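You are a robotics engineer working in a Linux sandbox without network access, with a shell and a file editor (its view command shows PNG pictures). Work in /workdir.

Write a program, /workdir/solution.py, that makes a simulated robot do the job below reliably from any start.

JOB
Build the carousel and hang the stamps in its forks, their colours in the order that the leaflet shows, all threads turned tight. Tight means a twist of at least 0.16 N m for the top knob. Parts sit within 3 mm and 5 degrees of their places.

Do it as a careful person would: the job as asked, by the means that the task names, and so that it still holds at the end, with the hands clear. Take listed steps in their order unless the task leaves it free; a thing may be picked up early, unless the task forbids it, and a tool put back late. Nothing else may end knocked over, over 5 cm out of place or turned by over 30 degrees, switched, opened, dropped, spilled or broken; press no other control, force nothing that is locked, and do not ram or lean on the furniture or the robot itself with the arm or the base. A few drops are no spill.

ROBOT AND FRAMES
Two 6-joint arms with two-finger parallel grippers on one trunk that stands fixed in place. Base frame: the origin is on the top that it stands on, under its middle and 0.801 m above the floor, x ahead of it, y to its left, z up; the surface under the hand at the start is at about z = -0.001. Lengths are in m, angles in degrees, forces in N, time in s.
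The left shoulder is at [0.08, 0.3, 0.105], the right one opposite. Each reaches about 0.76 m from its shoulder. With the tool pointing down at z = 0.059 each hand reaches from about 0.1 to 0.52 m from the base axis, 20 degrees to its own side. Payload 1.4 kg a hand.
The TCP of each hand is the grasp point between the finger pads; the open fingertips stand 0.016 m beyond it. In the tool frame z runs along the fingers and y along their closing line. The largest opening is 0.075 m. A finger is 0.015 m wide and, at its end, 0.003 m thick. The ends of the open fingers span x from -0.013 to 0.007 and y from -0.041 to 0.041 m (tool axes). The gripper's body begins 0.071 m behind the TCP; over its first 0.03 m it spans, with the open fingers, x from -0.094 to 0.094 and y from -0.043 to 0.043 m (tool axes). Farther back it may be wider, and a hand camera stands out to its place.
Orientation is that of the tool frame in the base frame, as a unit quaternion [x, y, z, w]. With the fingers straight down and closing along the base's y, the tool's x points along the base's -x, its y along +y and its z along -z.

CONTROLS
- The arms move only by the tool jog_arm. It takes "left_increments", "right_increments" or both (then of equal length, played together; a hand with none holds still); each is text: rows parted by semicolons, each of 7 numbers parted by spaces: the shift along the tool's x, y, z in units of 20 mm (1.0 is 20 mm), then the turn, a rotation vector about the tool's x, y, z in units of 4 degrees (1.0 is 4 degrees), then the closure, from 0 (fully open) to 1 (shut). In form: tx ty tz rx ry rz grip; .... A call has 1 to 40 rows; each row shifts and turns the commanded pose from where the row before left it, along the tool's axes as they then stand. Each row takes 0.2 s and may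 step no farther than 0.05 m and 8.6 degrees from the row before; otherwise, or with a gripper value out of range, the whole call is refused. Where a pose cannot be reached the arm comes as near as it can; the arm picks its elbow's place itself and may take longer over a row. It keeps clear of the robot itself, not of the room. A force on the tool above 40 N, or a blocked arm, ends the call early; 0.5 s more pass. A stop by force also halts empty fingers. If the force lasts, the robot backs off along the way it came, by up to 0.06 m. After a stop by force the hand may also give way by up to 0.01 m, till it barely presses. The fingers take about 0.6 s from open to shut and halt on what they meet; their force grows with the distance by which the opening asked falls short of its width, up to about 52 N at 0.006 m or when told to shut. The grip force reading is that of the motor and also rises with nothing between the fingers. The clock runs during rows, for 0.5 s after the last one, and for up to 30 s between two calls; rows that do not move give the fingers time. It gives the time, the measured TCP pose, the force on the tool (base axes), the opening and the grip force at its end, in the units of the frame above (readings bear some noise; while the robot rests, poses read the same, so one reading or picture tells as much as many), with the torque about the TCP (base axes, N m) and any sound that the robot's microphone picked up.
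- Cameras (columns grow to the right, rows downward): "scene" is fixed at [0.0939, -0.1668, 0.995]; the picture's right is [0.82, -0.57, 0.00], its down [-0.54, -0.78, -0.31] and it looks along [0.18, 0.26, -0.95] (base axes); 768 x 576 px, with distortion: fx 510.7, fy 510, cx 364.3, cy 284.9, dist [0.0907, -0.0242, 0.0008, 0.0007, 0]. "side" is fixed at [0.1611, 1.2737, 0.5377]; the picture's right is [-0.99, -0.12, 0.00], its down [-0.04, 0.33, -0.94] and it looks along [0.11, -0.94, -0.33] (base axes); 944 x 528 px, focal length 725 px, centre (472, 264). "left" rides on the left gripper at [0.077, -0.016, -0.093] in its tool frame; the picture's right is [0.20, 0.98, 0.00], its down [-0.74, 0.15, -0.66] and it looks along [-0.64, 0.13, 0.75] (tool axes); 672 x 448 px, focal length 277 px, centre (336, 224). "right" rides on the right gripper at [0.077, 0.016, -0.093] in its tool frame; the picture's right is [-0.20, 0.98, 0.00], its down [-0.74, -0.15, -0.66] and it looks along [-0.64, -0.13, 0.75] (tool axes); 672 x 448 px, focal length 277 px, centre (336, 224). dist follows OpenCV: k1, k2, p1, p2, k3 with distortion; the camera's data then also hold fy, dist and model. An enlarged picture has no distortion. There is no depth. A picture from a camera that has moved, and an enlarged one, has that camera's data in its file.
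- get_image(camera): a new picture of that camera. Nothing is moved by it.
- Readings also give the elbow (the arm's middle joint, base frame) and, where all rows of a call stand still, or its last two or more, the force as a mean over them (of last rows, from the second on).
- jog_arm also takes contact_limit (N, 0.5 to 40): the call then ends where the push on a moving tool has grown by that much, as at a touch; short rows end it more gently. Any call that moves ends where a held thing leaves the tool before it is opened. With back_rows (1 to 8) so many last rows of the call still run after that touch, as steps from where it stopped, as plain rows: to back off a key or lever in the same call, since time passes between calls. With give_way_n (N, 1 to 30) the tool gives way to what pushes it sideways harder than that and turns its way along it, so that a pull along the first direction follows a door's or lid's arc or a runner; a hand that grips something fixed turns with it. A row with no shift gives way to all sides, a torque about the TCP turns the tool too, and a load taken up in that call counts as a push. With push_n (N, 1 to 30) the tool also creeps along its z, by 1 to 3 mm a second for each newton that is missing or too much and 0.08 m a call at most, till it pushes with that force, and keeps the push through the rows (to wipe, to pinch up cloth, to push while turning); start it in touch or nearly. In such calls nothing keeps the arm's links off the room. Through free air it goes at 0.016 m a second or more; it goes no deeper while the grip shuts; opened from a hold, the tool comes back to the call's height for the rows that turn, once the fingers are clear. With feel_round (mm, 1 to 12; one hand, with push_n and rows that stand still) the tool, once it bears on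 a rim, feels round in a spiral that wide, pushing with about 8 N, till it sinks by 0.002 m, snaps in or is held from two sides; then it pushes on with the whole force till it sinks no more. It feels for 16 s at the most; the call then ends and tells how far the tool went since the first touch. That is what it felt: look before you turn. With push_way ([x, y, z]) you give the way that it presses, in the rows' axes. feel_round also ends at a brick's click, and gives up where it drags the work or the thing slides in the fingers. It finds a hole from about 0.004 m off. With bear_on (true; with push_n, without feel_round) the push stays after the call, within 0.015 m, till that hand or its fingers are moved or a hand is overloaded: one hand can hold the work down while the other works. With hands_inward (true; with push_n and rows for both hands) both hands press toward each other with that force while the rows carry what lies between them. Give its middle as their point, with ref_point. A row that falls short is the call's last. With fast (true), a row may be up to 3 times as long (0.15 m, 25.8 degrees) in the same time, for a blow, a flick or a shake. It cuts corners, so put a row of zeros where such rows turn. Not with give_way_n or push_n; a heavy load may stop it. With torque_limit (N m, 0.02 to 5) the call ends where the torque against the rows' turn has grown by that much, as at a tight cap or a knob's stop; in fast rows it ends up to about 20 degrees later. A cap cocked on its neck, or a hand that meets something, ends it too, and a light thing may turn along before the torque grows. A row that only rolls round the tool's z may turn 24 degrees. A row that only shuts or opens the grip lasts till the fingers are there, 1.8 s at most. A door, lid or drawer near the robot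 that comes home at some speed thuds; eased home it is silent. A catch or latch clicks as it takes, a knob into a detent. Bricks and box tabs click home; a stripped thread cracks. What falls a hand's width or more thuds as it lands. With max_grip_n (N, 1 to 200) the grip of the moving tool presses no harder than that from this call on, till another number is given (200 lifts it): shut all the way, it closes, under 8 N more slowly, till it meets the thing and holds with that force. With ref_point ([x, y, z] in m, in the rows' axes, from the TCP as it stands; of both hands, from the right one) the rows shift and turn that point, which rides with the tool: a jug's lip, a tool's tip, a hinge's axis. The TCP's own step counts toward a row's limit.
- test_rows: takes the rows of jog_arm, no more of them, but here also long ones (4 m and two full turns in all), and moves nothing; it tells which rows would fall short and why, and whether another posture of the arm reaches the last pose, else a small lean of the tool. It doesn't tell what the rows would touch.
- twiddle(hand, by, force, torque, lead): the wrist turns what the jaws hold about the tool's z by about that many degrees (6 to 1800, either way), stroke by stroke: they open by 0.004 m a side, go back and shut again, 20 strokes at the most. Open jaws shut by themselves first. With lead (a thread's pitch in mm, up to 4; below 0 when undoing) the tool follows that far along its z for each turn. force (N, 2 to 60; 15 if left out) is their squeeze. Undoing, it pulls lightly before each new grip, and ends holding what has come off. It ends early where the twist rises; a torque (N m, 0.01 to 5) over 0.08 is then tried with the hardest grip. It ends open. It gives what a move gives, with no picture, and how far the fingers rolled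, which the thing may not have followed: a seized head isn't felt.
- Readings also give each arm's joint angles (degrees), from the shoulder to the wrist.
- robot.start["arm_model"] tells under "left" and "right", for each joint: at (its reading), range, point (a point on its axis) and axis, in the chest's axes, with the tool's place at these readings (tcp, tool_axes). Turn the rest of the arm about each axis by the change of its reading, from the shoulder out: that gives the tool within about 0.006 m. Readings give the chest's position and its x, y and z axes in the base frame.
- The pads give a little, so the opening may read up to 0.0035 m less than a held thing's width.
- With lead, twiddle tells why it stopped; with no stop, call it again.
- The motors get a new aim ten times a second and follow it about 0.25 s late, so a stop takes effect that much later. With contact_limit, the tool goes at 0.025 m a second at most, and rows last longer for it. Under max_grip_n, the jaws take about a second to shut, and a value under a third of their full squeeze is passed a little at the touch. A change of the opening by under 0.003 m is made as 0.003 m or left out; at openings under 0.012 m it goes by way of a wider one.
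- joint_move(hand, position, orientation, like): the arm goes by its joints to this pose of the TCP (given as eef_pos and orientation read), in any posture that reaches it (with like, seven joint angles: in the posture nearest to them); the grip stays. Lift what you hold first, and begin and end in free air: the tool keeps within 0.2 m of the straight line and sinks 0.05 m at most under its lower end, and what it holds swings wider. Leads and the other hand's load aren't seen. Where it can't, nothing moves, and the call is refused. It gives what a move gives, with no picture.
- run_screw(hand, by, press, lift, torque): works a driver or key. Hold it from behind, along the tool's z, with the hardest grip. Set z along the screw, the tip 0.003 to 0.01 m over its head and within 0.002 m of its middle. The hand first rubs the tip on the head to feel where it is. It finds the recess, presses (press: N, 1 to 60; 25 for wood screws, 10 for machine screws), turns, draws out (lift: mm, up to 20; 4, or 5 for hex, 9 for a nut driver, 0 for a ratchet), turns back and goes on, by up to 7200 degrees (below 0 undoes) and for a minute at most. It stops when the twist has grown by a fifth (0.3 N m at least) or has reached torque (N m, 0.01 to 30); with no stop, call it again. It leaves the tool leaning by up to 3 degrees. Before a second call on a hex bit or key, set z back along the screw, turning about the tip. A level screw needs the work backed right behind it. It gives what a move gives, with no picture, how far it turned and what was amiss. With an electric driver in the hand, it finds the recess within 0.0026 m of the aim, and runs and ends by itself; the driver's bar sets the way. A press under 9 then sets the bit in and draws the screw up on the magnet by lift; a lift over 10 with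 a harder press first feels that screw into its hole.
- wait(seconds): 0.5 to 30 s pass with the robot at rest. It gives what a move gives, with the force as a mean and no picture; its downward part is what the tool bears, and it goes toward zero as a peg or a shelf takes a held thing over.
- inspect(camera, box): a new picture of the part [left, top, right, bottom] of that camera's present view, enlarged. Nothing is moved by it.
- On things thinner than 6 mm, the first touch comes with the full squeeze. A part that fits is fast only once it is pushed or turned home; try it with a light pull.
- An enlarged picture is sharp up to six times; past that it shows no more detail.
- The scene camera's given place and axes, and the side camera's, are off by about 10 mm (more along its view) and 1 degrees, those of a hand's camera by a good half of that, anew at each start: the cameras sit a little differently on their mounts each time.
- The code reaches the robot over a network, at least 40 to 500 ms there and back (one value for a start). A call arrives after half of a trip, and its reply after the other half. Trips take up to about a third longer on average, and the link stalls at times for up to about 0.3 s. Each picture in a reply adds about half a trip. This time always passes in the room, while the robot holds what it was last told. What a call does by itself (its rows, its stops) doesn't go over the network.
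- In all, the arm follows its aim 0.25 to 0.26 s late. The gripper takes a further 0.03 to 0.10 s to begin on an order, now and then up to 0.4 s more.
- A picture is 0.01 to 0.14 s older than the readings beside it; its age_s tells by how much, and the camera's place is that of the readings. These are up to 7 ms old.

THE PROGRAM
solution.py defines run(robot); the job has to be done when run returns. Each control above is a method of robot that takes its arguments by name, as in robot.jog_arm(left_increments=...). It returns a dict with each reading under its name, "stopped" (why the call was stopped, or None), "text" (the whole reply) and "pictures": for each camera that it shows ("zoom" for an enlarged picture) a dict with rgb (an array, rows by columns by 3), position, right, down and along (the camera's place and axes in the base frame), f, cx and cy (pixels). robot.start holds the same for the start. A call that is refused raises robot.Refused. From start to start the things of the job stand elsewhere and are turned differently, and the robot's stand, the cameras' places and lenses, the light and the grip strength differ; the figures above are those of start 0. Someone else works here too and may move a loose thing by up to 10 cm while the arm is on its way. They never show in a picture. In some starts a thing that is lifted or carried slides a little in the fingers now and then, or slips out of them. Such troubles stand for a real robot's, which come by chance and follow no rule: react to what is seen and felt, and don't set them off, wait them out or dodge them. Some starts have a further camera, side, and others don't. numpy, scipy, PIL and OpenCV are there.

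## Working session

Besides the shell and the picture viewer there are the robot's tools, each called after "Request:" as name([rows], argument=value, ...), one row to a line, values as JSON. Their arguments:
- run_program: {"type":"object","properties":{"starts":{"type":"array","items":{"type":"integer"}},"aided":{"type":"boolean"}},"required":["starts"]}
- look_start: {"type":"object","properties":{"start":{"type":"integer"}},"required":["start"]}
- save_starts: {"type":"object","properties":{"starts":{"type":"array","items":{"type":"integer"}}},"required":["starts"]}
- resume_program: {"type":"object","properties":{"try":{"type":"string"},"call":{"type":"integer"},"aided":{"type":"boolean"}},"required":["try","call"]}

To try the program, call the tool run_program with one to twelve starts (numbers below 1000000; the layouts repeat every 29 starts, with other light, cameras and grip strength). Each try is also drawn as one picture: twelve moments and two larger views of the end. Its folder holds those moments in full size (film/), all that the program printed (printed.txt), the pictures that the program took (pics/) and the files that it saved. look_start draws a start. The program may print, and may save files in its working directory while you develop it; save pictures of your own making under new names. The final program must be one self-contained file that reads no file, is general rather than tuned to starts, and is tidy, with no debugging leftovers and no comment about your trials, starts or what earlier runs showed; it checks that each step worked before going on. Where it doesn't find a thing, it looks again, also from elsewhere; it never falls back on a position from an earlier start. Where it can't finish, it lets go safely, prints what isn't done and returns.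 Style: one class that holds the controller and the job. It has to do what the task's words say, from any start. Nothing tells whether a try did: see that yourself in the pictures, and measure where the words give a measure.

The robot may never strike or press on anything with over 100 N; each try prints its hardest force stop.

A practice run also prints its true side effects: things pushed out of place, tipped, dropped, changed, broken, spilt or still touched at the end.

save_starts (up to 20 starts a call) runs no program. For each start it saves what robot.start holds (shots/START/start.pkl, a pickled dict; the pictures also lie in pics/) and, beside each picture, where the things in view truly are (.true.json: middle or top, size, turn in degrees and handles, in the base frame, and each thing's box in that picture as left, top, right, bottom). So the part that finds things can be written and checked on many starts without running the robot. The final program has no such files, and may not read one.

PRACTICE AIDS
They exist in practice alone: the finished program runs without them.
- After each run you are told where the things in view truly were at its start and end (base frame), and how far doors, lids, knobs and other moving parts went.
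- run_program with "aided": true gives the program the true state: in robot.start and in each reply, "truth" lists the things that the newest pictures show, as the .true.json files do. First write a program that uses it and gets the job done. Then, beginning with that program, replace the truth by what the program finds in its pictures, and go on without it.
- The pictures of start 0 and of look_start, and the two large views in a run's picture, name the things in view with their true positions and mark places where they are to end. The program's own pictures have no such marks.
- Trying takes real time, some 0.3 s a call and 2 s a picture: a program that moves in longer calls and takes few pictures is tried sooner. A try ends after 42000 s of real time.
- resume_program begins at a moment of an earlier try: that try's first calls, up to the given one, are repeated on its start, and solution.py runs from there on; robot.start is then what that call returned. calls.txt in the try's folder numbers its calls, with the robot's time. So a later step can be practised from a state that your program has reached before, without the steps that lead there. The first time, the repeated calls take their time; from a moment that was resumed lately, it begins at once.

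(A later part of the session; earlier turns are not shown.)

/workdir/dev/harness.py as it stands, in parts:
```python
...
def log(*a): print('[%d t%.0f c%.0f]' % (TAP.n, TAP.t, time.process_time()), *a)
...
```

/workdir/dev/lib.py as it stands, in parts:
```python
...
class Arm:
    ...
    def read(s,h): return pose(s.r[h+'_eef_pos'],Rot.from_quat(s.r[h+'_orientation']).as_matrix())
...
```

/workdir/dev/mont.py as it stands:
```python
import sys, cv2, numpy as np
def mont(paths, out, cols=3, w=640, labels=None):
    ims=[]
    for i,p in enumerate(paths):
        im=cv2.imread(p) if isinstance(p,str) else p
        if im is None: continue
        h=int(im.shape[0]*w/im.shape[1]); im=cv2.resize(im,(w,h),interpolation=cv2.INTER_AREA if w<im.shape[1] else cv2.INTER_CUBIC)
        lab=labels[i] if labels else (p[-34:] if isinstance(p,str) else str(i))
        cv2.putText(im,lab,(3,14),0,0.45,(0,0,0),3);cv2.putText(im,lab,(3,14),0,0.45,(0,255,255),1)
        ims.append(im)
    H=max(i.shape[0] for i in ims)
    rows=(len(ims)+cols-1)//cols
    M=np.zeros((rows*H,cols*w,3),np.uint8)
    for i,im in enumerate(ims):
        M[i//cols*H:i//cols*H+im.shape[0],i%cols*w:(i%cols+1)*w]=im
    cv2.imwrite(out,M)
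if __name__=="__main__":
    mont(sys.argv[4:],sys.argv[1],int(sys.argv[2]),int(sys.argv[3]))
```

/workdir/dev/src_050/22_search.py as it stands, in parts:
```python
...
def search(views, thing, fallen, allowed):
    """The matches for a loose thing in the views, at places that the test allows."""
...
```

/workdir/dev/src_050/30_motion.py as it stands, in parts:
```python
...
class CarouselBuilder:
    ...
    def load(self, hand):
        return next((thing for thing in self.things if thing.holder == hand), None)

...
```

Request:
run_program(starts=[28,57,54,56,73], aided=true)

```text
start 28: the program ran to its end; ended at 1206 s after 1567 calls; force stops 0; side effects: none; picture: runs/051_start28/film.png
truly, at the start (base frame, m): carousel foot middle [0.271, 0.063, 0.095], turned -72.0 degrees; spacer tube middle [0.218, -0.237, 0.026], turned 174.0 degrees; large wheel middle [0.348, -0.105, 0.009], turned -80.0 degrees; office stamp middle [0.216, 0.303, 0.034], turned -90.0 degrees; office stamp middle [0.301, 0.368, 0.034], turned -80.0 degrees; office stamp middle [0.221, 0.427, 0.034], turned -80.0 degrees; office stamp middle [0.154, 0.415, 0.034], turned -80.0 degrees; office stamp middle [0.286, 0.283, 0.034], turned -81.0 degrees; office stamp middle [0.306, 0.223, 0.034], turned -164.0 degrees; spacer tube middle [0.312, -0.287, 0.034], turned -80.0 degrees; small wheel middle [0.405, -0.254, 0.009], turned -80.0 degrees; office stamp middle [0.214, 0.374, 0.034], turned 39.0 degrees; office stamp middle [0.276, 0.449, 0.034], turned -43.0 degrees; office stamp middle [0.266, 0.334, 0.034], turned 8.0 degrees; top knob middle [0.227, -0.135, 0.017], turned -91.0 degrees; leaflet riser middle [0.551, 0.131, 0.06], turned -84.0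 degrees
truly, at the end (base frame, m): carousel foot middle [0.271, 0.063, 0.095], turned -72.0 degrees; spacer tube middle [0.272, 0.063, 0.048], turned -149.0 degrees; large wheel middle [0.271, 0.063, 0.091], turned 49.0 degrees; office stamp middle [0.201, 0.078, 0.071], turned -100.0 degrees; office stamp middle [0.223, 0.01, 0.071], turned -41.0 degrees; office stamp middle [0.295, -0.003, 0.071], turned 21.0 degrees; office stamp middle [0.211, -0.03, 0.008], turned -178.0 degrees; office stamp middle [0.317, 0.118, 0.071], turned 139.0 degrees; office stamp middle [0.247, 0.134, 0.071], turned -161.0 degrees; spacer tube middle [0.311, -0.287, 0.034], turned -80.0 degrees; small wheel middle [0.405, -0.254, 0.009], turned -80.0 degrees; office stamp middle [0.214, 0.374, 0.034], turned 39.0 degrees; office stamp middle [0.276, 0.449, 0.034], turned -43.0 degrees; office stamp middle [0.193, 0.202, 0.034], turned -80.0 degrees; office stamp middle [0.266, 0.334, 0.034], turned 8.0 degrees; top knob middle [0.288, -0.186, 0.017], turned -96.0 degrees
truly, parts that move: punch lever turns from 0 (shut) to 60 (open) degrees: -0 at the start, -0 to -0 on the way, -0 at the end; punch waste drawer slides from 0 (shut) to 120 (open) mm: 0 at the start, 0 to 0 on the way, 0 at the end

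start 57: the program ran to its end; ended at 2585 s after 2086 calls; force stops 0; side effects: none; picture: runs/051_start57/film.png
truly, at the start (base frame, m): carousel foot middle [0.271, 0.063, 0.096], turned -72.0 degrees; spacer tube middle [0.218, -0.237, 0.027], turned 174.0 degrees; large wheel middle [0.348, -0.105, 0.01], turned -80.0 degrees; office stamp middle [0.216, 0.303, 0.035], turned -90.0 degrees; office stamp middle [0.301, 0.368, 0.035], turned -80.0 degrees; office stamp middle [0.221, 0.427, 0.035], turned -80.0 degrees; office stamp middle [0.154, 0.415, 0.035], turned -80.0 degrees; office stamp middle [0.286, 0.283, 0.035], turned -81.0 degrees; office stamp middle [0.306, 0.223, 0.035], turned -164.0 degrees; spacer tube middle [0.312, -0.287, 0.035], turned -80.0 degrees; small wheel middle [0.405, -0.254, 0.01], turned -80.0 degrees; office stamp middle [0.214, 0.374, 0.035], turned 39.0 degrees; office stamp middle [0.276, 0.449, 0.035], turned -43.0 degrees; office stamp middle [0.193, 0.202, 0.035], turned -80.0 degrees; office stamp middle [0.266, 0.334, 0.035], turned 8.0 degrees; top knob middle [0.227, -0.135, 0.017], turned -91.0 degrees
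truly, at the end (base frame, m): carousel foot middle [0.282, 0.065, 0.096], turned -121.0 degrees; spacer tube middle [0.282, 0.064, 0.049], turned 147.0 degrees; large wheel middle [0.282, 0.065, 0.092], turned 169.0 degrees; office stamp middle [0.305, -0.003, 0.072], turned 19.0 degrees; office stamp middle [0.352, 0.051, 0.072], turned 79.0 degrees; office stamp middle [0.329, 0.119, 0.072], turned 139.0 degrees; office stamp middle [0.259, 0.132, 0.072], turned -161.0 degrees; office stamp middle [0.212, 0.079, 0.072], turned -101.0 degrees; office stamp middle [0.236, 0.011, 0.072], turned -40.0 degrees; spacer tube middle [0.282, 0.065, 0.135], turned 23.0 degrees; small wheel middle [0.282, 0.065, 0.178], turned 25.0 degrees; office stamp middle [0.264, 0.102, 0.158], turned 29.0 degrees; office stamp middle [0.245, 0.049, 0.158], turned -64.0 degrees; office stamp middle [0.3, 0.027, 0.158], turned 22.0 degrees; office stamp middle [0.32, 0.084, 0.158], turned -66.0 degrees; top knob middle [0.282, 0.065, 0.204], turned -94.0 degrees

start 54: the program ran to its end; ended at 2797 s after 2319 calls; force stops 0; side effects: none; picture: runs/051_start54/film.png
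truly, at the start (base frame, m): carousel foot middle [0.329, 0.16, 0.095], turned 154.0 degrees; spacer tube middle [0.175, 0.003, 0.026], turned 71.0 degrees; large wheel middle [0.333, -0.031, 0.009], turned -89.0 degrees; office stamp middle [0.296, 0.371, 0.034], turned -89.0 degrees; office stamp middle [0.362, 0.444, 0.034], turned -89.0 degrees; office stamp middle [0.293, 0.515, 0.034], turned -89.0 degrees; office stamp middle [0.225, 0.514, 0.034], turned -89.0 degrees; office stamp middle [0.233, 0.426, 0.034], turned -113.0 degrees; office stamp middle [0.384, 0.283, 0.034], turned -99.0 degrees; spacer tube middle [0.277, -0.146, 0.034], turned -67.0 degrees; small wheel middle [0.384, -0.216, 0.009], turned 90.0 degrees; office stamp middle [0.361, 0.516, 0.034], turned -89.0 degrees; office stamp middle [0.291, 0.466, 0.034], turned -165.0 degrees; office stamp middle [0.229, 0.298, 0.034], turned -89.0 degrees; office stamp middle [0.349, 0.393, 0.034], turned -74.0 degrees; top knob middle [0.176, 0.132, 0.009], turned -133.0 degrees
truly, at the end (base frame, m): carousel foot middle [0.338, 0.161, 0.095], turned 117.0 degrees; spacer tube middle [0.339, 0.161, 0.048], turned 49.0 degrees; large wheel middle [0.338, 0.161, 0.091], turned -116.0 degrees; office stamp middle [0.369, 0.227, 0.071], turned 155.0 degrees; office stamp middle [0.299, 0.221, 0.071], turned -145.0 degrees; office stamp middle [0.268, 0.155, 0.071], turned -84.0 degrees; office stamp middle [0.308, 0.095, 0.071], turned -27.0 degrees; office stamp middle [0.379, 0.103, 0.071], turned 34.0 degrees; office stamp middle [0.41, 0.168, 0.071], turned 94.0 degrees; spacer tube middle [0.338, 0.161, 0.134], turned 102.0 degrees; small wheel middle [0.339, 0.161, 0.177], turned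 56.0 degrees; office stamp middle [0.316, 0.128, 0.157], turned -32.0 degrees; office stamp middle [0.374, 0.138, 0.157], turned -123.0 degrees; office stamp middle [0.361, 0.196, 0.157], turned 147.0 degrees; office stamp middle [0.306, 0.185, 0.157], turned -124.0 degrees; top knob middle [0.338, 0.161, 0.203], turned 163.0 degrees

start 56: the program ran to its end; ended at 2529 s after 2281 calls; force stops 0; side effects: none; picture: runs/051_start56/film.png
truly, at the start (base frame, m): carousel foot middle [0.303, -0.066, 0.1], turned -99.0 degrees; spacer tube middle [0.192, -0.232, 0.039], turned -11.0 degrees; large wheel middle [0.314, -0.262, 0.014], turned -102.0 degrees; office stamp middle [0.343, 0.154, 0.039], turned -100.0 degrees; office stamp middle [0.423, 0.194, 0.039], turned 112.0 degrees; office stamp middle [0.368, 0.296, 0.039], turned -100.0 degrees; office stamp middle [0.31, 0.318, 0.039], turned -10.0 degrees; office stamp middle [0.276, 0.166, 0.039], turned -100.0 degrees; office stamp middle [0.475, 0.048, 0.008], turned -77.0 degrees; spacer tube middle [0.211, -0.415, 0.039], turned -102.0 degrees; small wheel middle [0.31, -0.421, 0.014], turned -102.0 degrees; office stamp middle [0.419, 0.285, 0.039], turned -143.0 degrees; office stamp middle [0.314, 0.247, 0.039], turned 171.0 degrees; office stamp middle [0.263, 0.096, 0.039], turned -100.0 degrees; office stamp middle [0.356, 0.225, 0.039], turned -100.0 degrees; top knob middle [0.119, -0.161, 0.012], turned -74.0 degrees
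truly, at the end (base frame, m): carousel foot middle [0.301, -0.059, 0.1], turned 170.0 degrees; spacer tube middle [0.301, -0.059, 0.053], turned -90.0 degrees; large wheel middle [0.302, -0.059, 0.096], turned 65.0 degrees; office stamp middle [0.343, -0.118, 0.076], turned 36.0 degrees; office stamp middle [0.373, -0.052, 0.076], turned -84.0 degrees; office stamp middle [0.332, 0.005, 0.076], turned 157.0 degrees; office stamp middle [0.26, -0.001, 0.076], turned -145.0 degrees; office stamp middle [0.231, -0.066, 0.076], turned -85.0 degrees; office stamp middle [0.272, -0.123, 0.076], turned -24.0 degrees; spacer tube middle [0.302, -0.059, 0.139], turned -73.0 degrees; small wheel middle [0.302, -0.058, 0.182], turned -55.0 degrees; office stamp middle [0.325, -0.092, 0.162], turned 34.0 degrees; office stamp middle [0.337, -0.035, 0.162], turned -56.0 degrees; office stamp middle [0.278, -0.023, 0.162], turned -149.0 degrees; office stamp middle [0.268, -0.081, 0.162], turned -61.0 degrees; top knob middle [0.301, -0.059, 0.208], turned 164.0 degrees

start 73: the program ran to its end; ended at 2884 s after 2215 calls; force stops 0; side effects: none; picture: runs/051_start73/film.png
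truly, at the start (base frame, m): carousel foot middle [0.249, 0.14, 0.099], turned -176.0 degrees; spacer tube middle [0.168, -0.186, 0.03], turned -27.0 degrees; large wheel middle [0.31, -0.048, 0.013], turned -85.0 degrees; office stamp middle [0.244, 0.361, 0.038], turned -87.0 degrees; office stamp middle [0.308, 0.437, 0.038], turned -87.0 degrees; office stamp middle [0.308, 0.375, 0.038], turned 94.0 degrees; office stamp middle [0.18, 0.489, 0.038], turned -2.0 degrees; office stamp middle [0.176, 0.373, 0.038], turned 42.0 degrees; office stamp middle [0.299, 0.611, 0.012], turned 114.0 degrees; spacer tube middle [0.256, -0.225, 0.038], turned -85.0 degrees; small wheel middle [0.353, -0.202, 0.013], turned -85.0 degrees; office stamp middle [0.288, 0.496, 0.038], turned -165.0 degrees; office stamp middle [0.172, 0.429, 0.038], turned -87.0 degrees; office stamp middle [0.181, 0.286, 0.038], turned -87.0 degrees; office stamp middle [0.24, 0.433, 0.038], turned -87.0 degrees; top knob middle [0.134, -0.013, 0.012], turned -31.0 degrees
truly, at the end (base frame, m): carousel foot middle [0.249, 0.143, 0.099], turned 178.0 degrees; spacer tube middle [0.249, 0.144, 0.052], turned -4.0 degrees; large wheel middle [0.249, 0.143, 0.095], turned -139.0 degrees; office stamp middle [0.264, 0.074, 0.074], turned 12.0 degrees; office stamp middle [0.319, 0.12, 0.074], turned 70.0 degrees; office stamp middle [0.304, 0.191, 0.075], turned -49.0 degrees; office stamp middle [0.235, 0.214, 0.075], turned -169.0 degrees; office stamp middle [0.182, 0.166, 0.075], turned -108.0 degrees; office stamp middle [0.195, 0.098, 0.075], turned 132.0 degrees; spacer tube middle [0.249, 0.144, 0.138], turned 129.0 degrees; small wheel middle [0.249, 0.144, 0.181], turned -109.0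 degrees; office stamp middle [0.211, 0.157, 0.161], turned 70.0 degrees; office stamp middle [0.235, 0.106, 0.161], turned -19.0 degrees; office stamp middle [0.289, 0.13, 0.16], turned 72.0 degrees; office stamp middle [0.262, 0.183, 0.161], turned 160.0 degrees; top knob middle [0.249, 0.143, 0.207], turned -51.0 degrees
```

```bash
cd /workdir && grep -v "find .* True\|shows\| fork \| rod \| down " runs/051_start28/log.txt | cut -c1-170 | head -120
```

```text
[194 t141 c30] PICK tube left cost 3.6 grip 57/16 pick -80/57 place -55/57 [ 208. -237.   62.] [269.  56.  22.] 0
[199 t175 c32]  see tube [0.76] [-0.6 -2.6 -2.7  0.1  0.4  0.6]
[201 t178 c32]  see tube [0.69] [ 0.1 -1.5 -0.5 -0.   0.1  0.3]
[206 t183 c32]  see tube [0.64] [ 0.2  0.   0.3 -2.6 -1.4 -0. ]
[209 t187 c32]  see tube [0.8] [-0.1  0.2  0.6  0.8  1.   0. ]
[261 t241 c35]  onrod [0.64]
[261 t241 c35] PICK large wheel left cost 3.7 grip 14/16 pick -50/42 place -48/42 [ 339. -112.   25.] [271.  56. 120.] 0
[267 t256 c36]  see large wheel [0.77] [ 1.5 -0.5  2.3 -0.3 -0.2 -0. ]
[270 t259 c37]  see large wheel [0.78] [-0.1  0.5  1.   0.1  0.   0.1]
[274 t264 c37]  see large wheel [0.74] [ 0.7 -0.4 -0.3  0.2 -0.2  0.5]
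[277 t269 c39]  see large wheel [0.73] [-0.6  0.6 -0.3  0.4 -0.5  6.7]
[311 t311 c43]  onrod [0.82]
[328 t311 c44] PICK orange stamp left cost 2.1 grip 60/16 pick 10/28 place -71/28 [304. 358.  67.] [249. 125.  43.] 0
[334 t326 c44]  see orange stamp [0.73] [ 3.3  2.7  3.7  0.5  0.1 -0.2]
[338 t330 c45]  see orange stamp [0.75] [-0.5  0.9  1.  -0.1 -0.2  0. ]
[343 t335 c45]  see orange stamp [0.78] [-0.  -0.5  1.3 -0.9 -0.2  0.1]
[346 t339 c45]  see orange stamp [0.77] [ 0.1  2.1  1.9 -0.8 -0.8 -0.5]
[365 t358 c48] EXP A l 0 2.3 1.4 -1.2 -1.2 0.0 -2.1 -1.0 0.0 0
[382 t358 c49] PICK yellow stamp left cost 2.6 grip 60/16 pick 0/28 place -20/28 [226. 419.  72.] [200.  71.  43.] 0
[385 t365 c49]  see yellow stamp [0.79] [ 1.3  1.8  0.2  0.2 -0.8  0.1]
[389 t369 c49]  see yellow stamp [0.57] [-1.1  0.3  1.5  0.   0.4 -0.2]
[396 t376 c49]  see yellow stamp [0.8] [ 1.   1.1 -0.5  0.2 -0.6  0. ]
[400 t383 c50]  see yellow stamp [0.8] [-1.3 -0.   0.9 -0.1 -0.5  0.2]
[416 t400 c52] EXP A l 1 2.1 1.3 -1.8 -1.8 0.0 -2.0 0.0 0.0 0
[425 t400 c53] PICK red stamp left cost 5.5 grip 60/16 pick 30/28 place -100/28 [217. 294.  67.] [319. 108.  43.] 0
[428 t405 c53]  see red stamp [0.77] [ 1.8  3.4  3.9  0.8 -0.   1.1]
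[432 t409 c53]  see red stamp [0.76] [-0.1 -1.1  0.5  0.1  0.  -0.4]
[436 t413 c53]  see red stamp [0.78] [ 0.7  0.1  0.2 -0.5 -0.2 -0. ]
[439 t418 c54]  see red stamp [0.76] [ 0.1  0.7  0.5 -0.  -0.  -0.2]
[453 t432 c57] EXP C l 2 -0.3 0.2 -1.2 -0.4 1.0 -1.2 1.0 0.0 0
[471 t432 c57] PICK orange stamp left cost 9.4 grip 60/16 pick -80/28 place 11/24 [249. 128. 106.] [202.  33.  43.] 90
[474 t438 c57]  see orange stamp [0.78] [-1.  -0.2  0.4  0.1  0.1 -0.4]
[476 t439 c58]  see orange stamp [0.77] [ 0.1 -0.3 -0.4 -0.   0.  -0.3]
[481 t444 c58]  see orange stamp [0.75] [-0.4 -0.3  1.2 -0.1 -0.7  0.6]
[492 t460 c60] EXP C l 2 3.9 3.6 -1.2 -1.2 -1.0 -1.2 -1.0 0.0 0
[498 t460 c61] PICK black stamp left cost 3.8 grip 60/16 pick -60/28 place -87/28 [307. 216.  67.] [287. 126.  43.] 0
[501 t466 c61]  see black stamp [0.78] [ 2.   0.2  3.6 -0.3 -0.2  0.1]
[503 t468 c61]  see black stamp [0.76] [-0.4 -0.3  1.  -0.1  0.  -0.2]
[508 t473 c61]  see black stamp [0.72] [ 0.1  0.3  0.2  0.4 -0.7 -0. ]
[511 t475 c62]  see black stamp [0.75] [-0.1  1.1  0.8 -0.4 -0.  -0.1]
[525 t490 c65] EXP B l 3 1.0 1.3 -1.4 -1.6 0.0 -1.6 0.0 0.0 0
[540 t490 c65] PICK black stamp left cost 8.9 grip 60/16 pick -100/28 place -10/28 [287. 129. 110.] [201.  72.  43.] 90
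[543 t494 c66]  see black stamp [0.79] [-1.2 -0.6  0.1 -0.1  0.1  0.5]
[545 t496 c66]  see black stamp [0.76] [-0.3 -0.1  0.  -0.2  0.2 -0.6]
[552 t502 c66]  see black stamp [0.72] [ 0.1  0.6  0.3 -0.3 -0.4  0.4]
[561 t515 c68] EXP B l 3 1.1 0.6 -0.4 -1.2 0.0 -1.2 0.0 0.0 0
[567 t515 c68] PICK blue stamp left cost 2.6 grip 60/16 pick 10/28 place -73/28 [286. 273.  67.] [251. 124.  43.] 0
[570 t520 c69]  see blue stamp [0.77] [ 1.8  2.1  4.3  0.6 -0.3 -0.2]
[573 t523 c69]  see blue stamp [0.78] [0.3 0.5 0.2 0.2 0.1 0.4]
[578 t528 c69]  see blue stamp [0.77] [ 0.7  0.5  0.4  0.7  0.3 -0.1]
[581 t532 c69]  see blue stamp [0.75] [-0.7  1.9  1.1 -0.7 -0.   0.3]
[599 t550 c73] EXP D l 4 3.7 3.7 -0.4 -0.4 0.0 -1.4 0.0 0.0 0
[624 t550 c73] PICK blue stamp left cost 8.1 grip 60/16 pick -80/28 place -20/27 [252. 128. 110.] [201.  75.  43.] 60
[627 t555 c74]  see blue stamp [0.78] [-0.5 -1.  -0.1  0.  -0.1 -0.1]
[629 t557 c74]  see blue stamp [0.77] [-0.1 -0.5 -0.4  0.2  0.  -0.1]
[634 t561 c74]  see blue stamp [0.73] [-0.6  0.6  0.4 -0.3 -0.5  0.8]
[646 t576 c76] EXP D l 4 -0.6 -0.4 -0.2 -1.4 -2.0 -1.4 -2.0 0.0 0
[649 t576 c76] PICK green stamp left cost 3.9 grip 60/16 pick 0/28 place -86/28 [158. 409.  67.] [254. 125.  43.] 0
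[652 t582 c76]  see green stamp [0.79] [ 2.5  1.2  5.7  0.4 -0.6 -0.1]
[654 t585 c77]  see green stamp [0.8] [-0.6  0.9  0.2  0.1 -0.   0.1]
[660 t591 c77]  see green stamp [0.82] [ 0.6 -0.5  0.3 -0.5  0.4  0.2]
[662 t596 c77] STOPPED stopped in row 19 (left hand): the held thing left the tool; the commanded pose is now the measured one
[662 t596 c77] SOUND heard thud
Looking again: the green stamp slipped out of the fingers.
[666 t604 c78]  turn large wheel 0
[838 t604 c98] PICK green stamp left cost 25.1 grip 60/16 pick -29/14 place 11/14 [201. 284.  20.] [191. -67.  18.] 0
[842 t650 c99]  see green stamp [0.76] [ 0.9  2.   2.8 -0.2  0.8 -0.3]
[845 t654 c99]  see green stamp [0.74] [0.5 0.1 1.9 0.5 0.6 0.1]
[849 t658 c99]  see green stamp [0.71] [ 0.1  0.1  0.1  0.1 -0.1 -0.6]
[850 t658 c99] PUT DOWN green stamp [191. -67.  18.] 88
[853 t665 c99]  see green stamp [0.72] [-0.8 -0.2 -0.   0.1  0.4  0.2]
[866 t678 c99]  see green stamp [0.69] [ 1.3  0.3  0.8 -0.7 -0.7 -3. ]
[906 t693 c102] PICK green stamp right cost 9.9 grip 60/16 pick -159/27 place 20/60 [130. -88.  16.] [ 320. -180.    8.] 0
[911 t708 c102]  see green stamp [0.76] [-0.7  1.4  0.7  0.4 -0.3  0.4]
[913 t710 c102]  see green stamp [0.79] [ 0.1  0.3  0.1 -0.  -0.4 -0.3]
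[918 t716 c102]  see green stamp [0.79] [-0.5  0.1  0.3 -0.   0.7  1.1]
[918 t716 c102] PUT DOWN green stamp [ 320. -180.    8.] 0
[920 t720 c102] STOPPED stopped in row 12 (right hand): the held thing left the tool; the commanded pose is now the measured one
Looking again: the green stamp slipped out of the fingers.
[924 t730 c104]  turn large wheel 0
[937 t733 c105] find green stamp False False
[958 t746 c110] find green stamp False False
[966 t754 c110] find green stamp False False
[972 t757 c110] find green stamp False False
[978 t759 c111] find green stamp False False
[1018 t780 c119] PICK knob right cost 5.5 grip 23/16 pick 10/40 place 30/40 [ 216. -145.   25.] [380. -80.   8.] 0
[1022 t792 c119]  see knob [0.86] [ 1.4  4.2  6.3  0.2  0.3 -0.5]
[1025 t795 c119]  see knob [0.24] [0. 0. 0. 0. 0. 0.]
Looking again: the knob is not where it was.
[1029 t807 c120]  turn large wheel 0
[1040 t807 c123] find green stamp False False
Looking again: the green stamp cannot be brought to its place.
[1056 t807 c132]  turn large wheel 0
[1067 t807 c134] find green stamp False False
Looking again: the green stamp cannot be brought to its place.
[1083 t807 c142]  turn large wheel 0
[1094 t807 c144] find green stamp False False
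Looking again: the green stamp cannot be brought to its place.
[1110 t807 c151]  turn large wheel 0
[1122 t807 c155] find green stamp False False
Looking again: the green stamp cannot be brought to its place.
[1138 t807 c162]  turn large wheel 0
[1150 t807 c165] find green stamp False False
Looking again: the green stamp cannot be brought to its place.
[1165 t807 c172]  turn large wheel 0
[1176 t807 c174] find green stamp False False
Looking again: the green stamp cannot be brought to its place.
[1190 t807 c180] PICK red stamp right cost 3.7 grip 60/16 pick 100/28 place 100/28 [286. -17. 109.] [286. -15.  42.] 0
[1194 t898 c181]  see red stamp [0.8] [ 1.6  0.8  0.1  1.1  0.8 -8.5]
[1196 t899 c181]  see red stamp [0.79] [ 0.7 -0.6 -0.3  0.3  0.1 -0.1]
[1203 t905 c181]  see red stamp [0.77] [-0.  -0.3  1.   0.   0.1 -0.1]
[1212 t914 c183] EXP C l 4 3.7 3.7 -0.4 -1.4 0.0 -0.4 0.0 0.0 0
[1230 t914 c184] PICK black stamp right cost 7.9 grip 60/16 pick 40/28 place 100/27 [218.   5. 109.] [288. -14.  44.] 60
[1233 t920 c184]  see black stamp [0.78] [-1.6  0.9 -0.5  0.2  0.   0.2]
[1235 t921 c184]  see black stamp [0.78] [-0.2  0.2  0.4  0.1 -0.   0. ]
[1240 t926 c185]  see black stamp [0.75] [ 0.1  0.3 -0.5 -0.7  0.  -0.6]
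[1250 t939 c187] EXP A l 4 3.7 2.5 -0.9 -0.7 0.0 -1.7 0.0 0.0 0
[1250 t939 c187] PICK yellow stamp left cost 4.5 grip 60/16 pick -60/38 place -60/38 [254. 131. 111.] [256. 126.  44.] 0
[1256 t956 c187]  see yellow stamp [0.76] [-0.6 -1.6 -2.4 -0.4 -0.2 -0.9]
[1258 t957 c187]  see yellow stamp [0.73] [ 0.2 -0.5 -0.3  0.  -0.3  0.1]
```

```bash
cd /workdir && cat > dev/exp.py <<'E'
import glob,numpy as np,sys
R=[]
for f in glob.glob('runs/%s_*/log.txt'%sys.argv[1]):
    for l in open(f):
        if ' EXP ' in l:
            w=l.split(' EXP ')[1].split(); R.append((w[0],w[1],np.array(w[2:],float),f.split('/')[1],l.split()[0]))
for k in 'ls':
  for v in sorted({r[0] for r in R}):
    A=np.array([r[2] for r in R if r[0]==v and r[1]==k])
    st=lambda c:'%5.1f±%.1f max %4.1f'%(np.nanmean(c),np.nanstd(c),np.nanmax(c))
    print(k,v,'n%3d'%len(A),'preerr',st(A[:,2]-A[:,1]),'| steer',st(A[:,3]),'| low',st(A[:,4]),'| end',st(A[:,6]),'| yaw',st(abs(A[:,7])),'| foot',st(A[:,8]),'doubt',int(A[:,9].sum()))
for r in R:
    if r[2][6]>1 or abs(r[2][7])>2.5 or r[2][9]: print(*r)
E
python dev/exp.py 051
```

```text
l A n 20 preerr   0.2±1.3 max  4.6 | steer   0.0±1.2 max  3.1 | low  -0.2±1.2 max  3.1 | end  -0.4±1.6 max  5.1 | yaw   0.3±0.5 max  1.0 | foot   0.0±0.0 max  0.0 doubt 1
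l B n 15 preerr   0.1±1.2 max  2.8 | steer  -0.3±1.0 max  2.1 | low  -0.8±0.7 max  1.2 | end  -1.1±0.7 max  0.4 | yaw   0.3±0.5 max  1.0 | foot   0.0±0.0 max  0.0 doubt 0
l C n 27 preerr   0.6±1.0 max  2.9 | steer  -0.6±0.6 max  1.4 | low  -0.7±0.7 max  1.4 | end  -0.8±0.7 max  1.4 | yaw   0.6±0.5 max  1.0 | foot   0.0±0.2 max  1.0 doubt 0
l D n 24 preerr   0.4±1.3 max  3.6 | steer  -0.2±1.3 max  4.2 | low  -0.6±1.0 max  3.3 | end  -0.9±0.9 max  2.9 | yaw   0.5±0.6 max  2.0 | foot   0.0±0.0 max  0.0 doubt 0
s A n 25 preerr   0.9±1.1 max  3.2 | steer   0.4±1.2 max  3.6 | low   0.4±1.3 max  3.6 | end   0.3±1.4 max  4.3 | yaw   0.9±0.8 max  3.0 | foot   0.0±0.0 max  0.0 doubt 1
s B n 23 preerr   0.5±1.5 max  2.4 | steer   0.2±1.0 max  2.0 | low  -0.4±0.8 max  1.8 | end  -0.7±0.7 max  1.8 | yaw   1.0±0.9 max  4.0 | foot   0.0±0.0 max  0.0 doubt 0
s C n 21 preerr   0.1±1.2 max  2.3 | steer  -0.5±0.5 max  1.2 | low  -0.8±0.5 max  0.2 | end  -0.7±0.5 max  0.1 | yaw   1.3±1.0 max  4.0 | foot   0.0±0.0 max  0.0 doubt 1
s D n 19 preerr   0.5±0.9 max  2.2 | steer  -0.0±0.8 max  2.0 | low  -0.7±0.5 max  0.2 | end  -0.7±0.5 max  0.2 | yaw   1.1±1.1 max  4.0 | foot   0.0±0.0 max  0.0 doubt 1
A l [5.  1.7 3.6 1.4 2.2 0.  1.4 0.  0.  0. ] 051_start73 [1805
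C s [ 1.   4.6  2.2 -0.7 -0.7  4.  -0.7  4.   0.   1. ] 051_start56 [1461
A s [3.  2.3 4.5 2.9 3.6 0.  4.3 0.  0.  1. ] 051_start56 [1670
A l [ 5.  -3.5  1.1  3.1  3.1  1.   5.1  1.   0.   1. ] 051_start56 [1776
A l [5.  1.5 2.3 1.4 1.4 0.  1.4 0.  0.  0. ] 051_start56 [1931
A s [ 3.  -0.9  2.   2.   2.3 -1.   2.  -1.   0.   0. ] 051_start56 [2028
B s [ 1.   1.7  4.1  2.   1.8 -1.   1.8 -1.   0.   0. ] 051_start57 [1225
A s [ 2.   1.   1.7  0.5  2.7 -2.   1.7 -2.   0.   0. ] 051_start57 [1294
B s [ 3.   0.1  1.1 -0.8 -0.8  4.  -0.8  4.   0.   0. ] 051_start57 [1394
A s [ 3.  -0.   1.4  0.2  1.7  0.   1.7  0.   0.   0. ] 051_start57 [1631
A s [ 3.   1.2  1.6  0.4  0.4 -3.  -0.6 -3.   0.   0. ] 051_start57 [1714
A s [3.  3.1 4.2 1.2 1.2 0.  1.2 0.  0.  0. ] 051_start57 [1756
C s [ 3.   1.   0.7 -0.3 -0.3  3.  -0.3  3.   0.   0. ] 051_start57 [1972
D l [ 4.  -1.6  2.   4.2  3.3  0.   2.9  0.   0.   0. ] 051_start28 [1536
C l [ 5.  -1.8  1.1  1.4  1.4 -1.   1.4 -1.   1.   0. ] 051_start54 [1702
D s [ 3.   1.1  2.4 -0.7 -0.7 -3.  -0.7 -3.   0.   1. ] 051_start54 [1728
D s [ 3.   0.6  1.7  2.  -0.5 -4.  -1.4 -4.   0.   0. ] 051_start54 [1794
A s [3.  3.3 5.2 0.8 1.4 2.  1.1 2.  0.  0. ] 051_start54 [1954
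A s [ 3.   0.6  2.   2.   2.3 -1.   1.4 -1.   0.   0. ] 051_start54 [2019
A l [ 5.   0.7  1.3  1.3  1.3 -1.   1.3 -1.   0.   0. ] 051_start54 [2040
A s [3.  1.1 4.3 3.6 2.1 1.  2.8 1.  0.  0. ] 051_start54 [2085
```

```bash
cd /workdir && cat runs/051_start28/marks.txt 2>/dev/null | tail -3; ls runs/051_start28/ov | awk -F_ '$1>=900 && $1<=1060' | tr '\n' ' '; python - <<'E'
exec(open('dev/off.py').read())
ims=[];L=[]
for n in (1022,1025,1029,1040,1041,1042,1043,1044,1045,1046,1047,1048):
    try: d=pickle.load(open(f'runs/051_start28/views/{n:04d}.pkl','rb'))
    except Exception: continue
    im=cv2.imdecode(d['rgb'],1)[...,::-1]; ims.append(im.copy() if d['camera']=='scene' else im[::-1,::-1].copy()); L.append(str(n))
mont(ims,'dev/m1.png',4,480,L)
E
grep "find green\|find knob" runs/051_start28/log.txt | head -20
```

```text
0911_right_green_stamp.jpg 0913_right_green_stamp.jpg 0918_right_green_stamp.jpg 0925_scene_carousel.jpg 1022_right_knob.jpg 1025_right_knob.jpg 1030_scene_carousel.jpg 1057_scene_carousel.jpg [142 t141 c19] find green stamp True (array([161.62, 408.98,  34.12]), 0)
[153 t141 c25] find knob True (array([ 220.28, -144.16,   16.52]), 0)
[678 t604 c80] find green stamp True (array([223.6 , 277.74,  11.3 ]), 88)
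[685 t604 c83] find knob True (array([ 219.75, -144.31,   16.51]), 0)
[937 t733 c105] find green stamp False False
[944 t733 c108] find knob True (array([ 219.75, -144.33,   16.51]), 0)
[958 t746 c110] find green stamp False False
[966 t754 c110] find green stamp False False
[972 t757 c110] find green stamp False False
[978 t759 c111] find green stamp False False
[985 t762 c113] find green stamp True (array([207.77, -34.71,  15.09]), 97)
[1040 t807 c123] find green stamp False False
[1047 t807 c126] find knob True (array([ 280.14, -196.84,   16.52]), 0)
[1067 t807 c134] find green stamp False False
[1074 t807 c137] find knob True (array([ 280.13, -196.84,   16.52]), 0)
[1094 t807 c144] find green stamp False False
[1101 t807 c147] find knob True (array([ 280.13, -196.85,   16.51]), 0)
[1122 t807 c155] find green stamp False False
[1129 t807 c158] find knob True (array([ 280.13, -196.85,   16.52]), 0)
[1150 t807 c165] find green stamp False False
```

View /workdir/dev/m1.png

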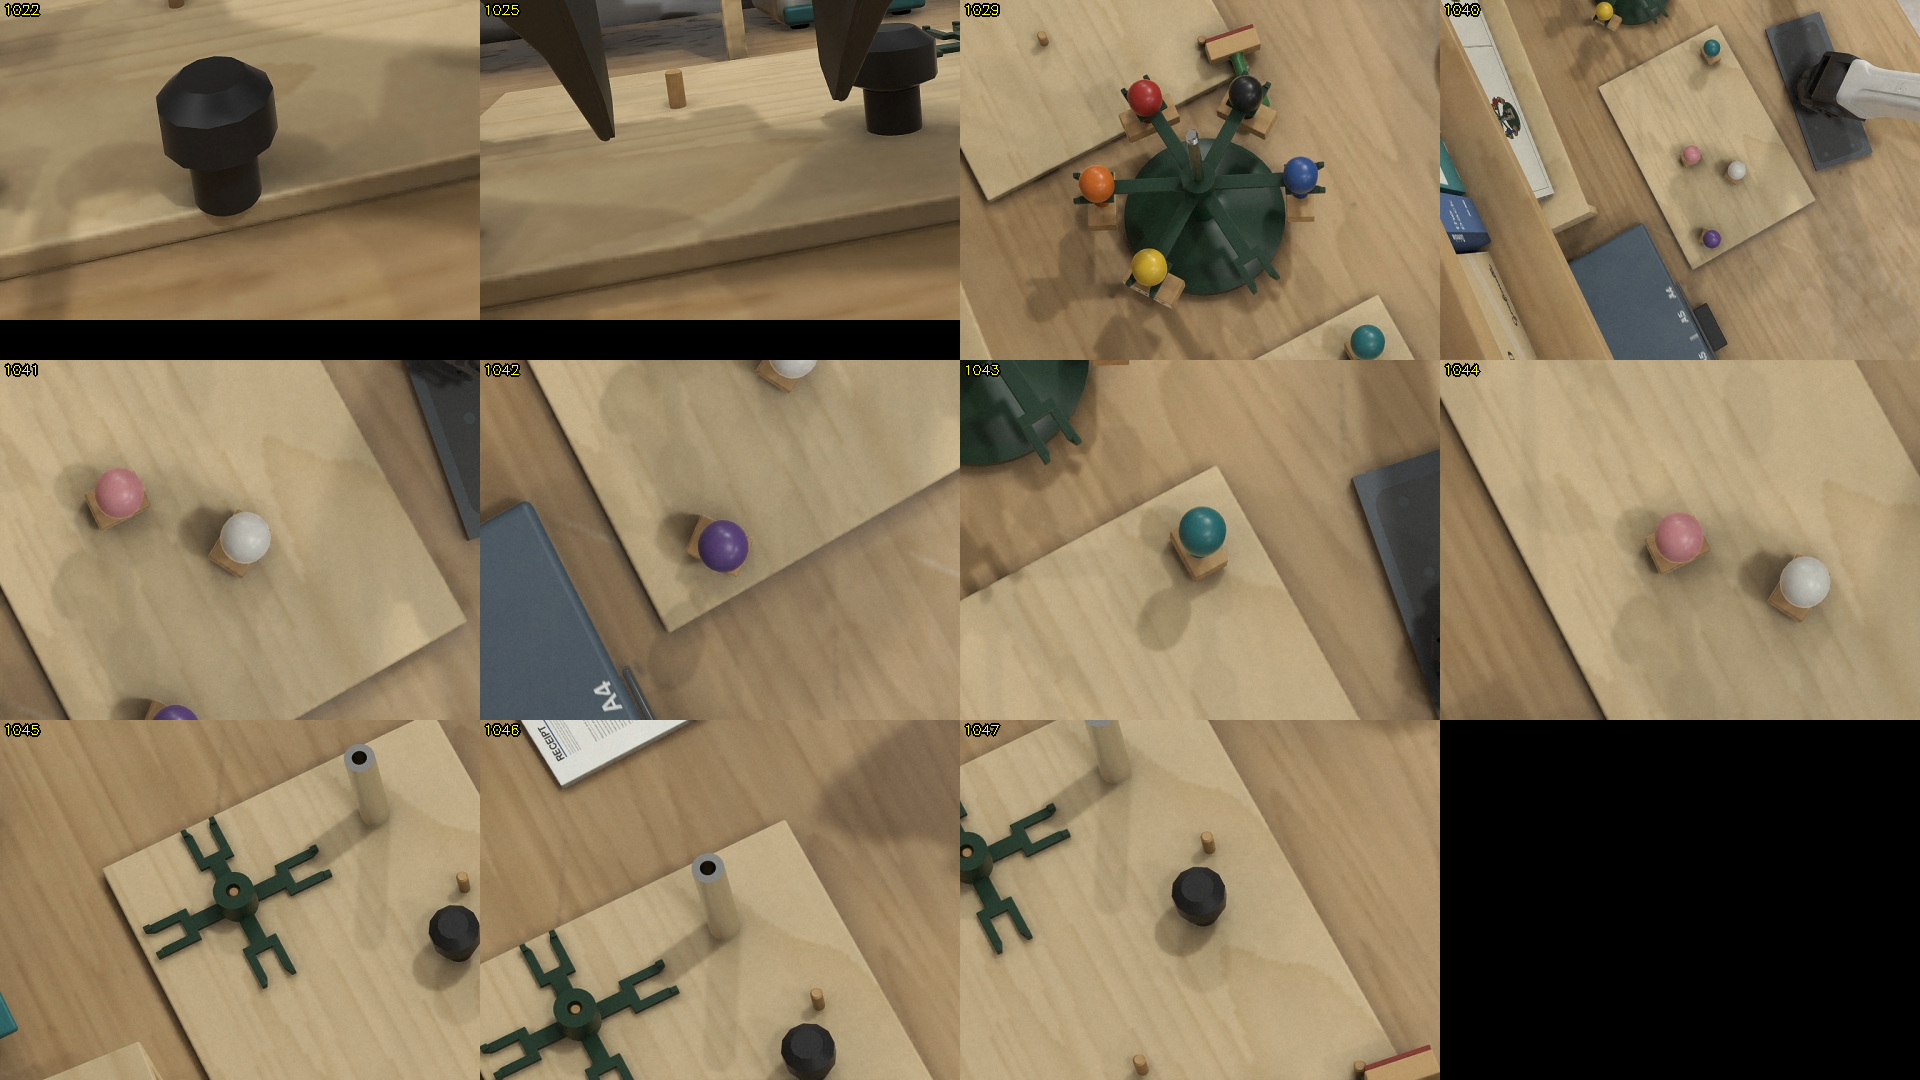

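```bash
cd /workdir && python - <<'E'
import re,glob,numpy as np
for f in sorted(glob.glob('runs/0[2-5]?_*/log.txt')):
    L=open(f).read().split('\n'); foot=None; last=None
    for i,l in enumerate(L):
        m=re.search(r'PICK (tube|knob|\w+ wheel) .*place \S+ \[.*\] \[\s*(\S+)\s+(\S+)\s+(\S+)\s*\]',l)
        if m and float(m[4])>20: foot=np.array([float(m[2]),float(m[3])])
        if 'PICK' in l: last=l; li=i
        m=re.search(r'the (.*) slipped',l)
        if m:
            fd=next((x for x in L[i:] if 'find '+m[1]+' True' in x),'')
            st=next((re.search(r'row \d+',x)[0] for x in L[i-3:i] if 'stopped in row' in x),'')
            print(f.split('/')[1],m[1],st,'lines',i-li,re.findall(r'\[[^t\]]*\]',last)[-2:],'->',fd.split('True')[-1],'foot',foot)
E
ls runs/049_start47/*.pkl | head -40 | tr '\n' ' '; cat dev/e14.py dev/e15.py; sed -n '/^def gripper_balls/,/^def moved_balls/p' src/*.py; sed -n '/^def uneven_places/,/^def [a-t]/p' src/*.py | head -50
```

```text
029_start30 large wheel row 4 lines 5 ['[332. -63.  27.]', '[378. 103. 120.]'] ->  foot [378. 103.]
runs/049_start47/mark_0157.pkl runs/049_start47/mark_0335.pkl runs/049_start47/mark_0402.pkl runs/049_start47/mark_0466.pkl runs/049_start47/mark_0502.pkl runs/049_start47/mark_0541.pkl runs/049_start47/mark_0557.pkl runs/049_start47/mark_0595.pkl runs/049_start47/mark_0616.pkl runs/049_start47/mark_0640.pkl runs/049_start47/mark_0659.pkl runs/049_start47/mark_0676.pkl runs/049_start47/mark_0691.pkl runs/049_start47/mark_0710.pkl runs/049_start47/mark_0755.pkl runs/049_start47/mark_0769.pkl runs/049_start47/mark_0786.pkl runs/049_start47/mark_0799.pkl runs/049_start47/mark_0815.pkl runs/049_start47/mark_0852.pkl runs/049_start47/mark_0866.pkl runs/049_start47/mark_0885.pkl runs/049_start47/mark_0910.pkl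 runs/049_start47/mark_0949.pkl runs/049_start47/mark_0968.pkl runs/049_start47/mark_1013.pkl runs/049_start47/mark_1027.pkl runs/049_start47/mark_1060.pkl runs/049_start47/mark_1197.pkl runs/049_start47/mark_1211.pkl runs/049_start47/mark_1246.pkl runs/049_start47/mark_1446.pkl runs/049_start47/mark_1457.pkl runs/049_start47/mark_1474.pkl runs/049_start47/mark_1496.pkl runs/049_start47/mark_1508.pkl runs/049_start47/mark_1525.pkl runs/049_start47/mark_1549.pkl runs/049_start47/mark_1563.pkl runs/049_start47/mark_1579.pkl import resource
RESUME = None
PATIENCE = 12
CHANCE, FAR = 0.2, 0.25
_play, _go = Dev.play, Dev.go
def go(s, hand, goal, *a):
    s.inject = s.load(hand) and s.pose_of(s.load(hand))[2, 3] < 0.09 and vars(s.load(hand)).get('slips', 0) < 1
    try: return _go(s, hand, goal, *a)
    finally: s.inject = False
def play(s, hand, postures, *a, **k):
    rng = np.random.default_rng([TAP.n, int(s.robot.start['left_eef_pos'][2] * 1e4)])
    if vars(s).get('inject') and rng.random() < CHANCE:
        s.inject = False; arm = s.arms[hand]; s.load(hand).slips = 1
        pts = np.vstack([np.linspace(a_, b, int(travel(a_, b) / 0.01) + 2)[1:] for a_, b in zip([arm.aim] + list(postures), postures)])
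        n = int(rng.integers(1, max(len(pts) - 3, 2)) if rng.random() < FAR else 0)
        if n: _play(s, hand, list(pts[:n][::-1][::3][::-1]))
        log('SOUND inject', 'SLIP', s.load(hand).name[:3], (s.pose_of(s.load(hand))[:3, 3] * 1000).round().astype(int).tolist())
        arm.opening = 0.06
        return _play(s, hand, list(pts[n:n + 5]))
    s.inject = False
    return _play(s, hand, postures, *a, **k)
Dev.play, Dev.go = play, go
def run(robot):
    b = begin(robot, RESUME)
    try:
        b.build(); b.finish()
    except Exception: traceback.print_exc(file=sys.stdout)
    log('END', resource.getrusage(resource.RUSAGE_SELF).ru_maxrss // 1024, 'MB')
import resource
RESUME = None
PATIENCE = 14
_hang = Dev.hang
def hang(s, stamp, goal):
    if s.held_by(goal.wheel): return _hang(s, stamp, goal)
    a = float(np.random.default_rng(TAP.n).choice([-7, 7, -10, 12])); seat = goal.seat; goal.seat = seat @ turn(UP, a); log('TWIST', stamp.name, a)
    try: _hang(s, stamp, goal)
    finally:
        goal.seat = seat
        if stamp.holder is goal.wheel: stamp.pose = stamp.pose @ turn(UP, -a)
Dev.hang = hang
def run(robot):
    b = begin(robot, RESUME)
    try:
        b.build(); b.finish()
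    except Exception: traceback.print_exc(file=sys.stdout)
    log('END', resource.getrusage(resource.RUSAGE_SELF).ru_maxrss // 1024, 'MB')
def gripper_balls(hand, opening):
    """Balls, as rows of centre and radius, that cover the gripper and its camera."""
    rows = [row_of_balls((0.087, -0.018 * SIDE[hand], -0.104), 0 * X, 0.019, 1),
            row_of_balls((0, 0, -0.125), (0.075, -0.016 * SIDE[hand], -0.108), 0.009, 6),
            row_of_balls((-0.044, 0, -0.105), (-0.044, 0, -0.185), 0.032, 4)]
    for y in (-0.034, -0.012, 0.012, 0.034):
        rows.append(row_of_balls((-0.08, y, -0.077), (-0.006, y, -0.077), 0.018, 5))
    for side in (1, -1):
        cloud = shape_of(side).cloud + side * opening / 2 * Y
        near = cloud[:, 2] > -0.02
        points = np.vstack([thinned(cloud[near], 6 * MM), thinned(cloud[~near], 15 * MM),
                            cloud[ConvexHull(cloud).vertices]])
        rows.append(np.c_[points, np.full(len(points), -FINGER_LEEWAY)])
    return np.vstack(rows)


def moved_balls(pose, balls):
def uneven_places(view):
    """The places that are perhaps, likely and surely not flat wood.

    At a board's edge both hue and shade change, unlike at a shadow's.
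    """
    def slope(image):
        return norm(np.gradient(cv2.GaussianBlur(image, (0, 0), 1.3), axis=(0, 1)), axis=(0, 3))

    places, tones = level_map(view, BOARD / 2, 2 * MM)
    edges = np.minimum(slope(tones) / 0.03, slope(hue_of(tones)) / 0.006)
    other = norm(hue_of(tones - tones_of(WOOD)), axis=2) > 0.17
    unseen = ~in_frame(view, project(view, places))
    return [places[other | unseen | (edges > level)] for level in (1.1, 1.5, 1.9)]


def machines_in(view):Traceback (most recent call last):
  File "<stdin>", line 12, in <module>
    return _compile(pattern, flags).findall(string)
           ~~~~~~~~~~~~~~~~~~~~~~~~~~~~~~~~^^^^^^^^
TypeError: expected string or bytes-like object, got 'NoneType'
```

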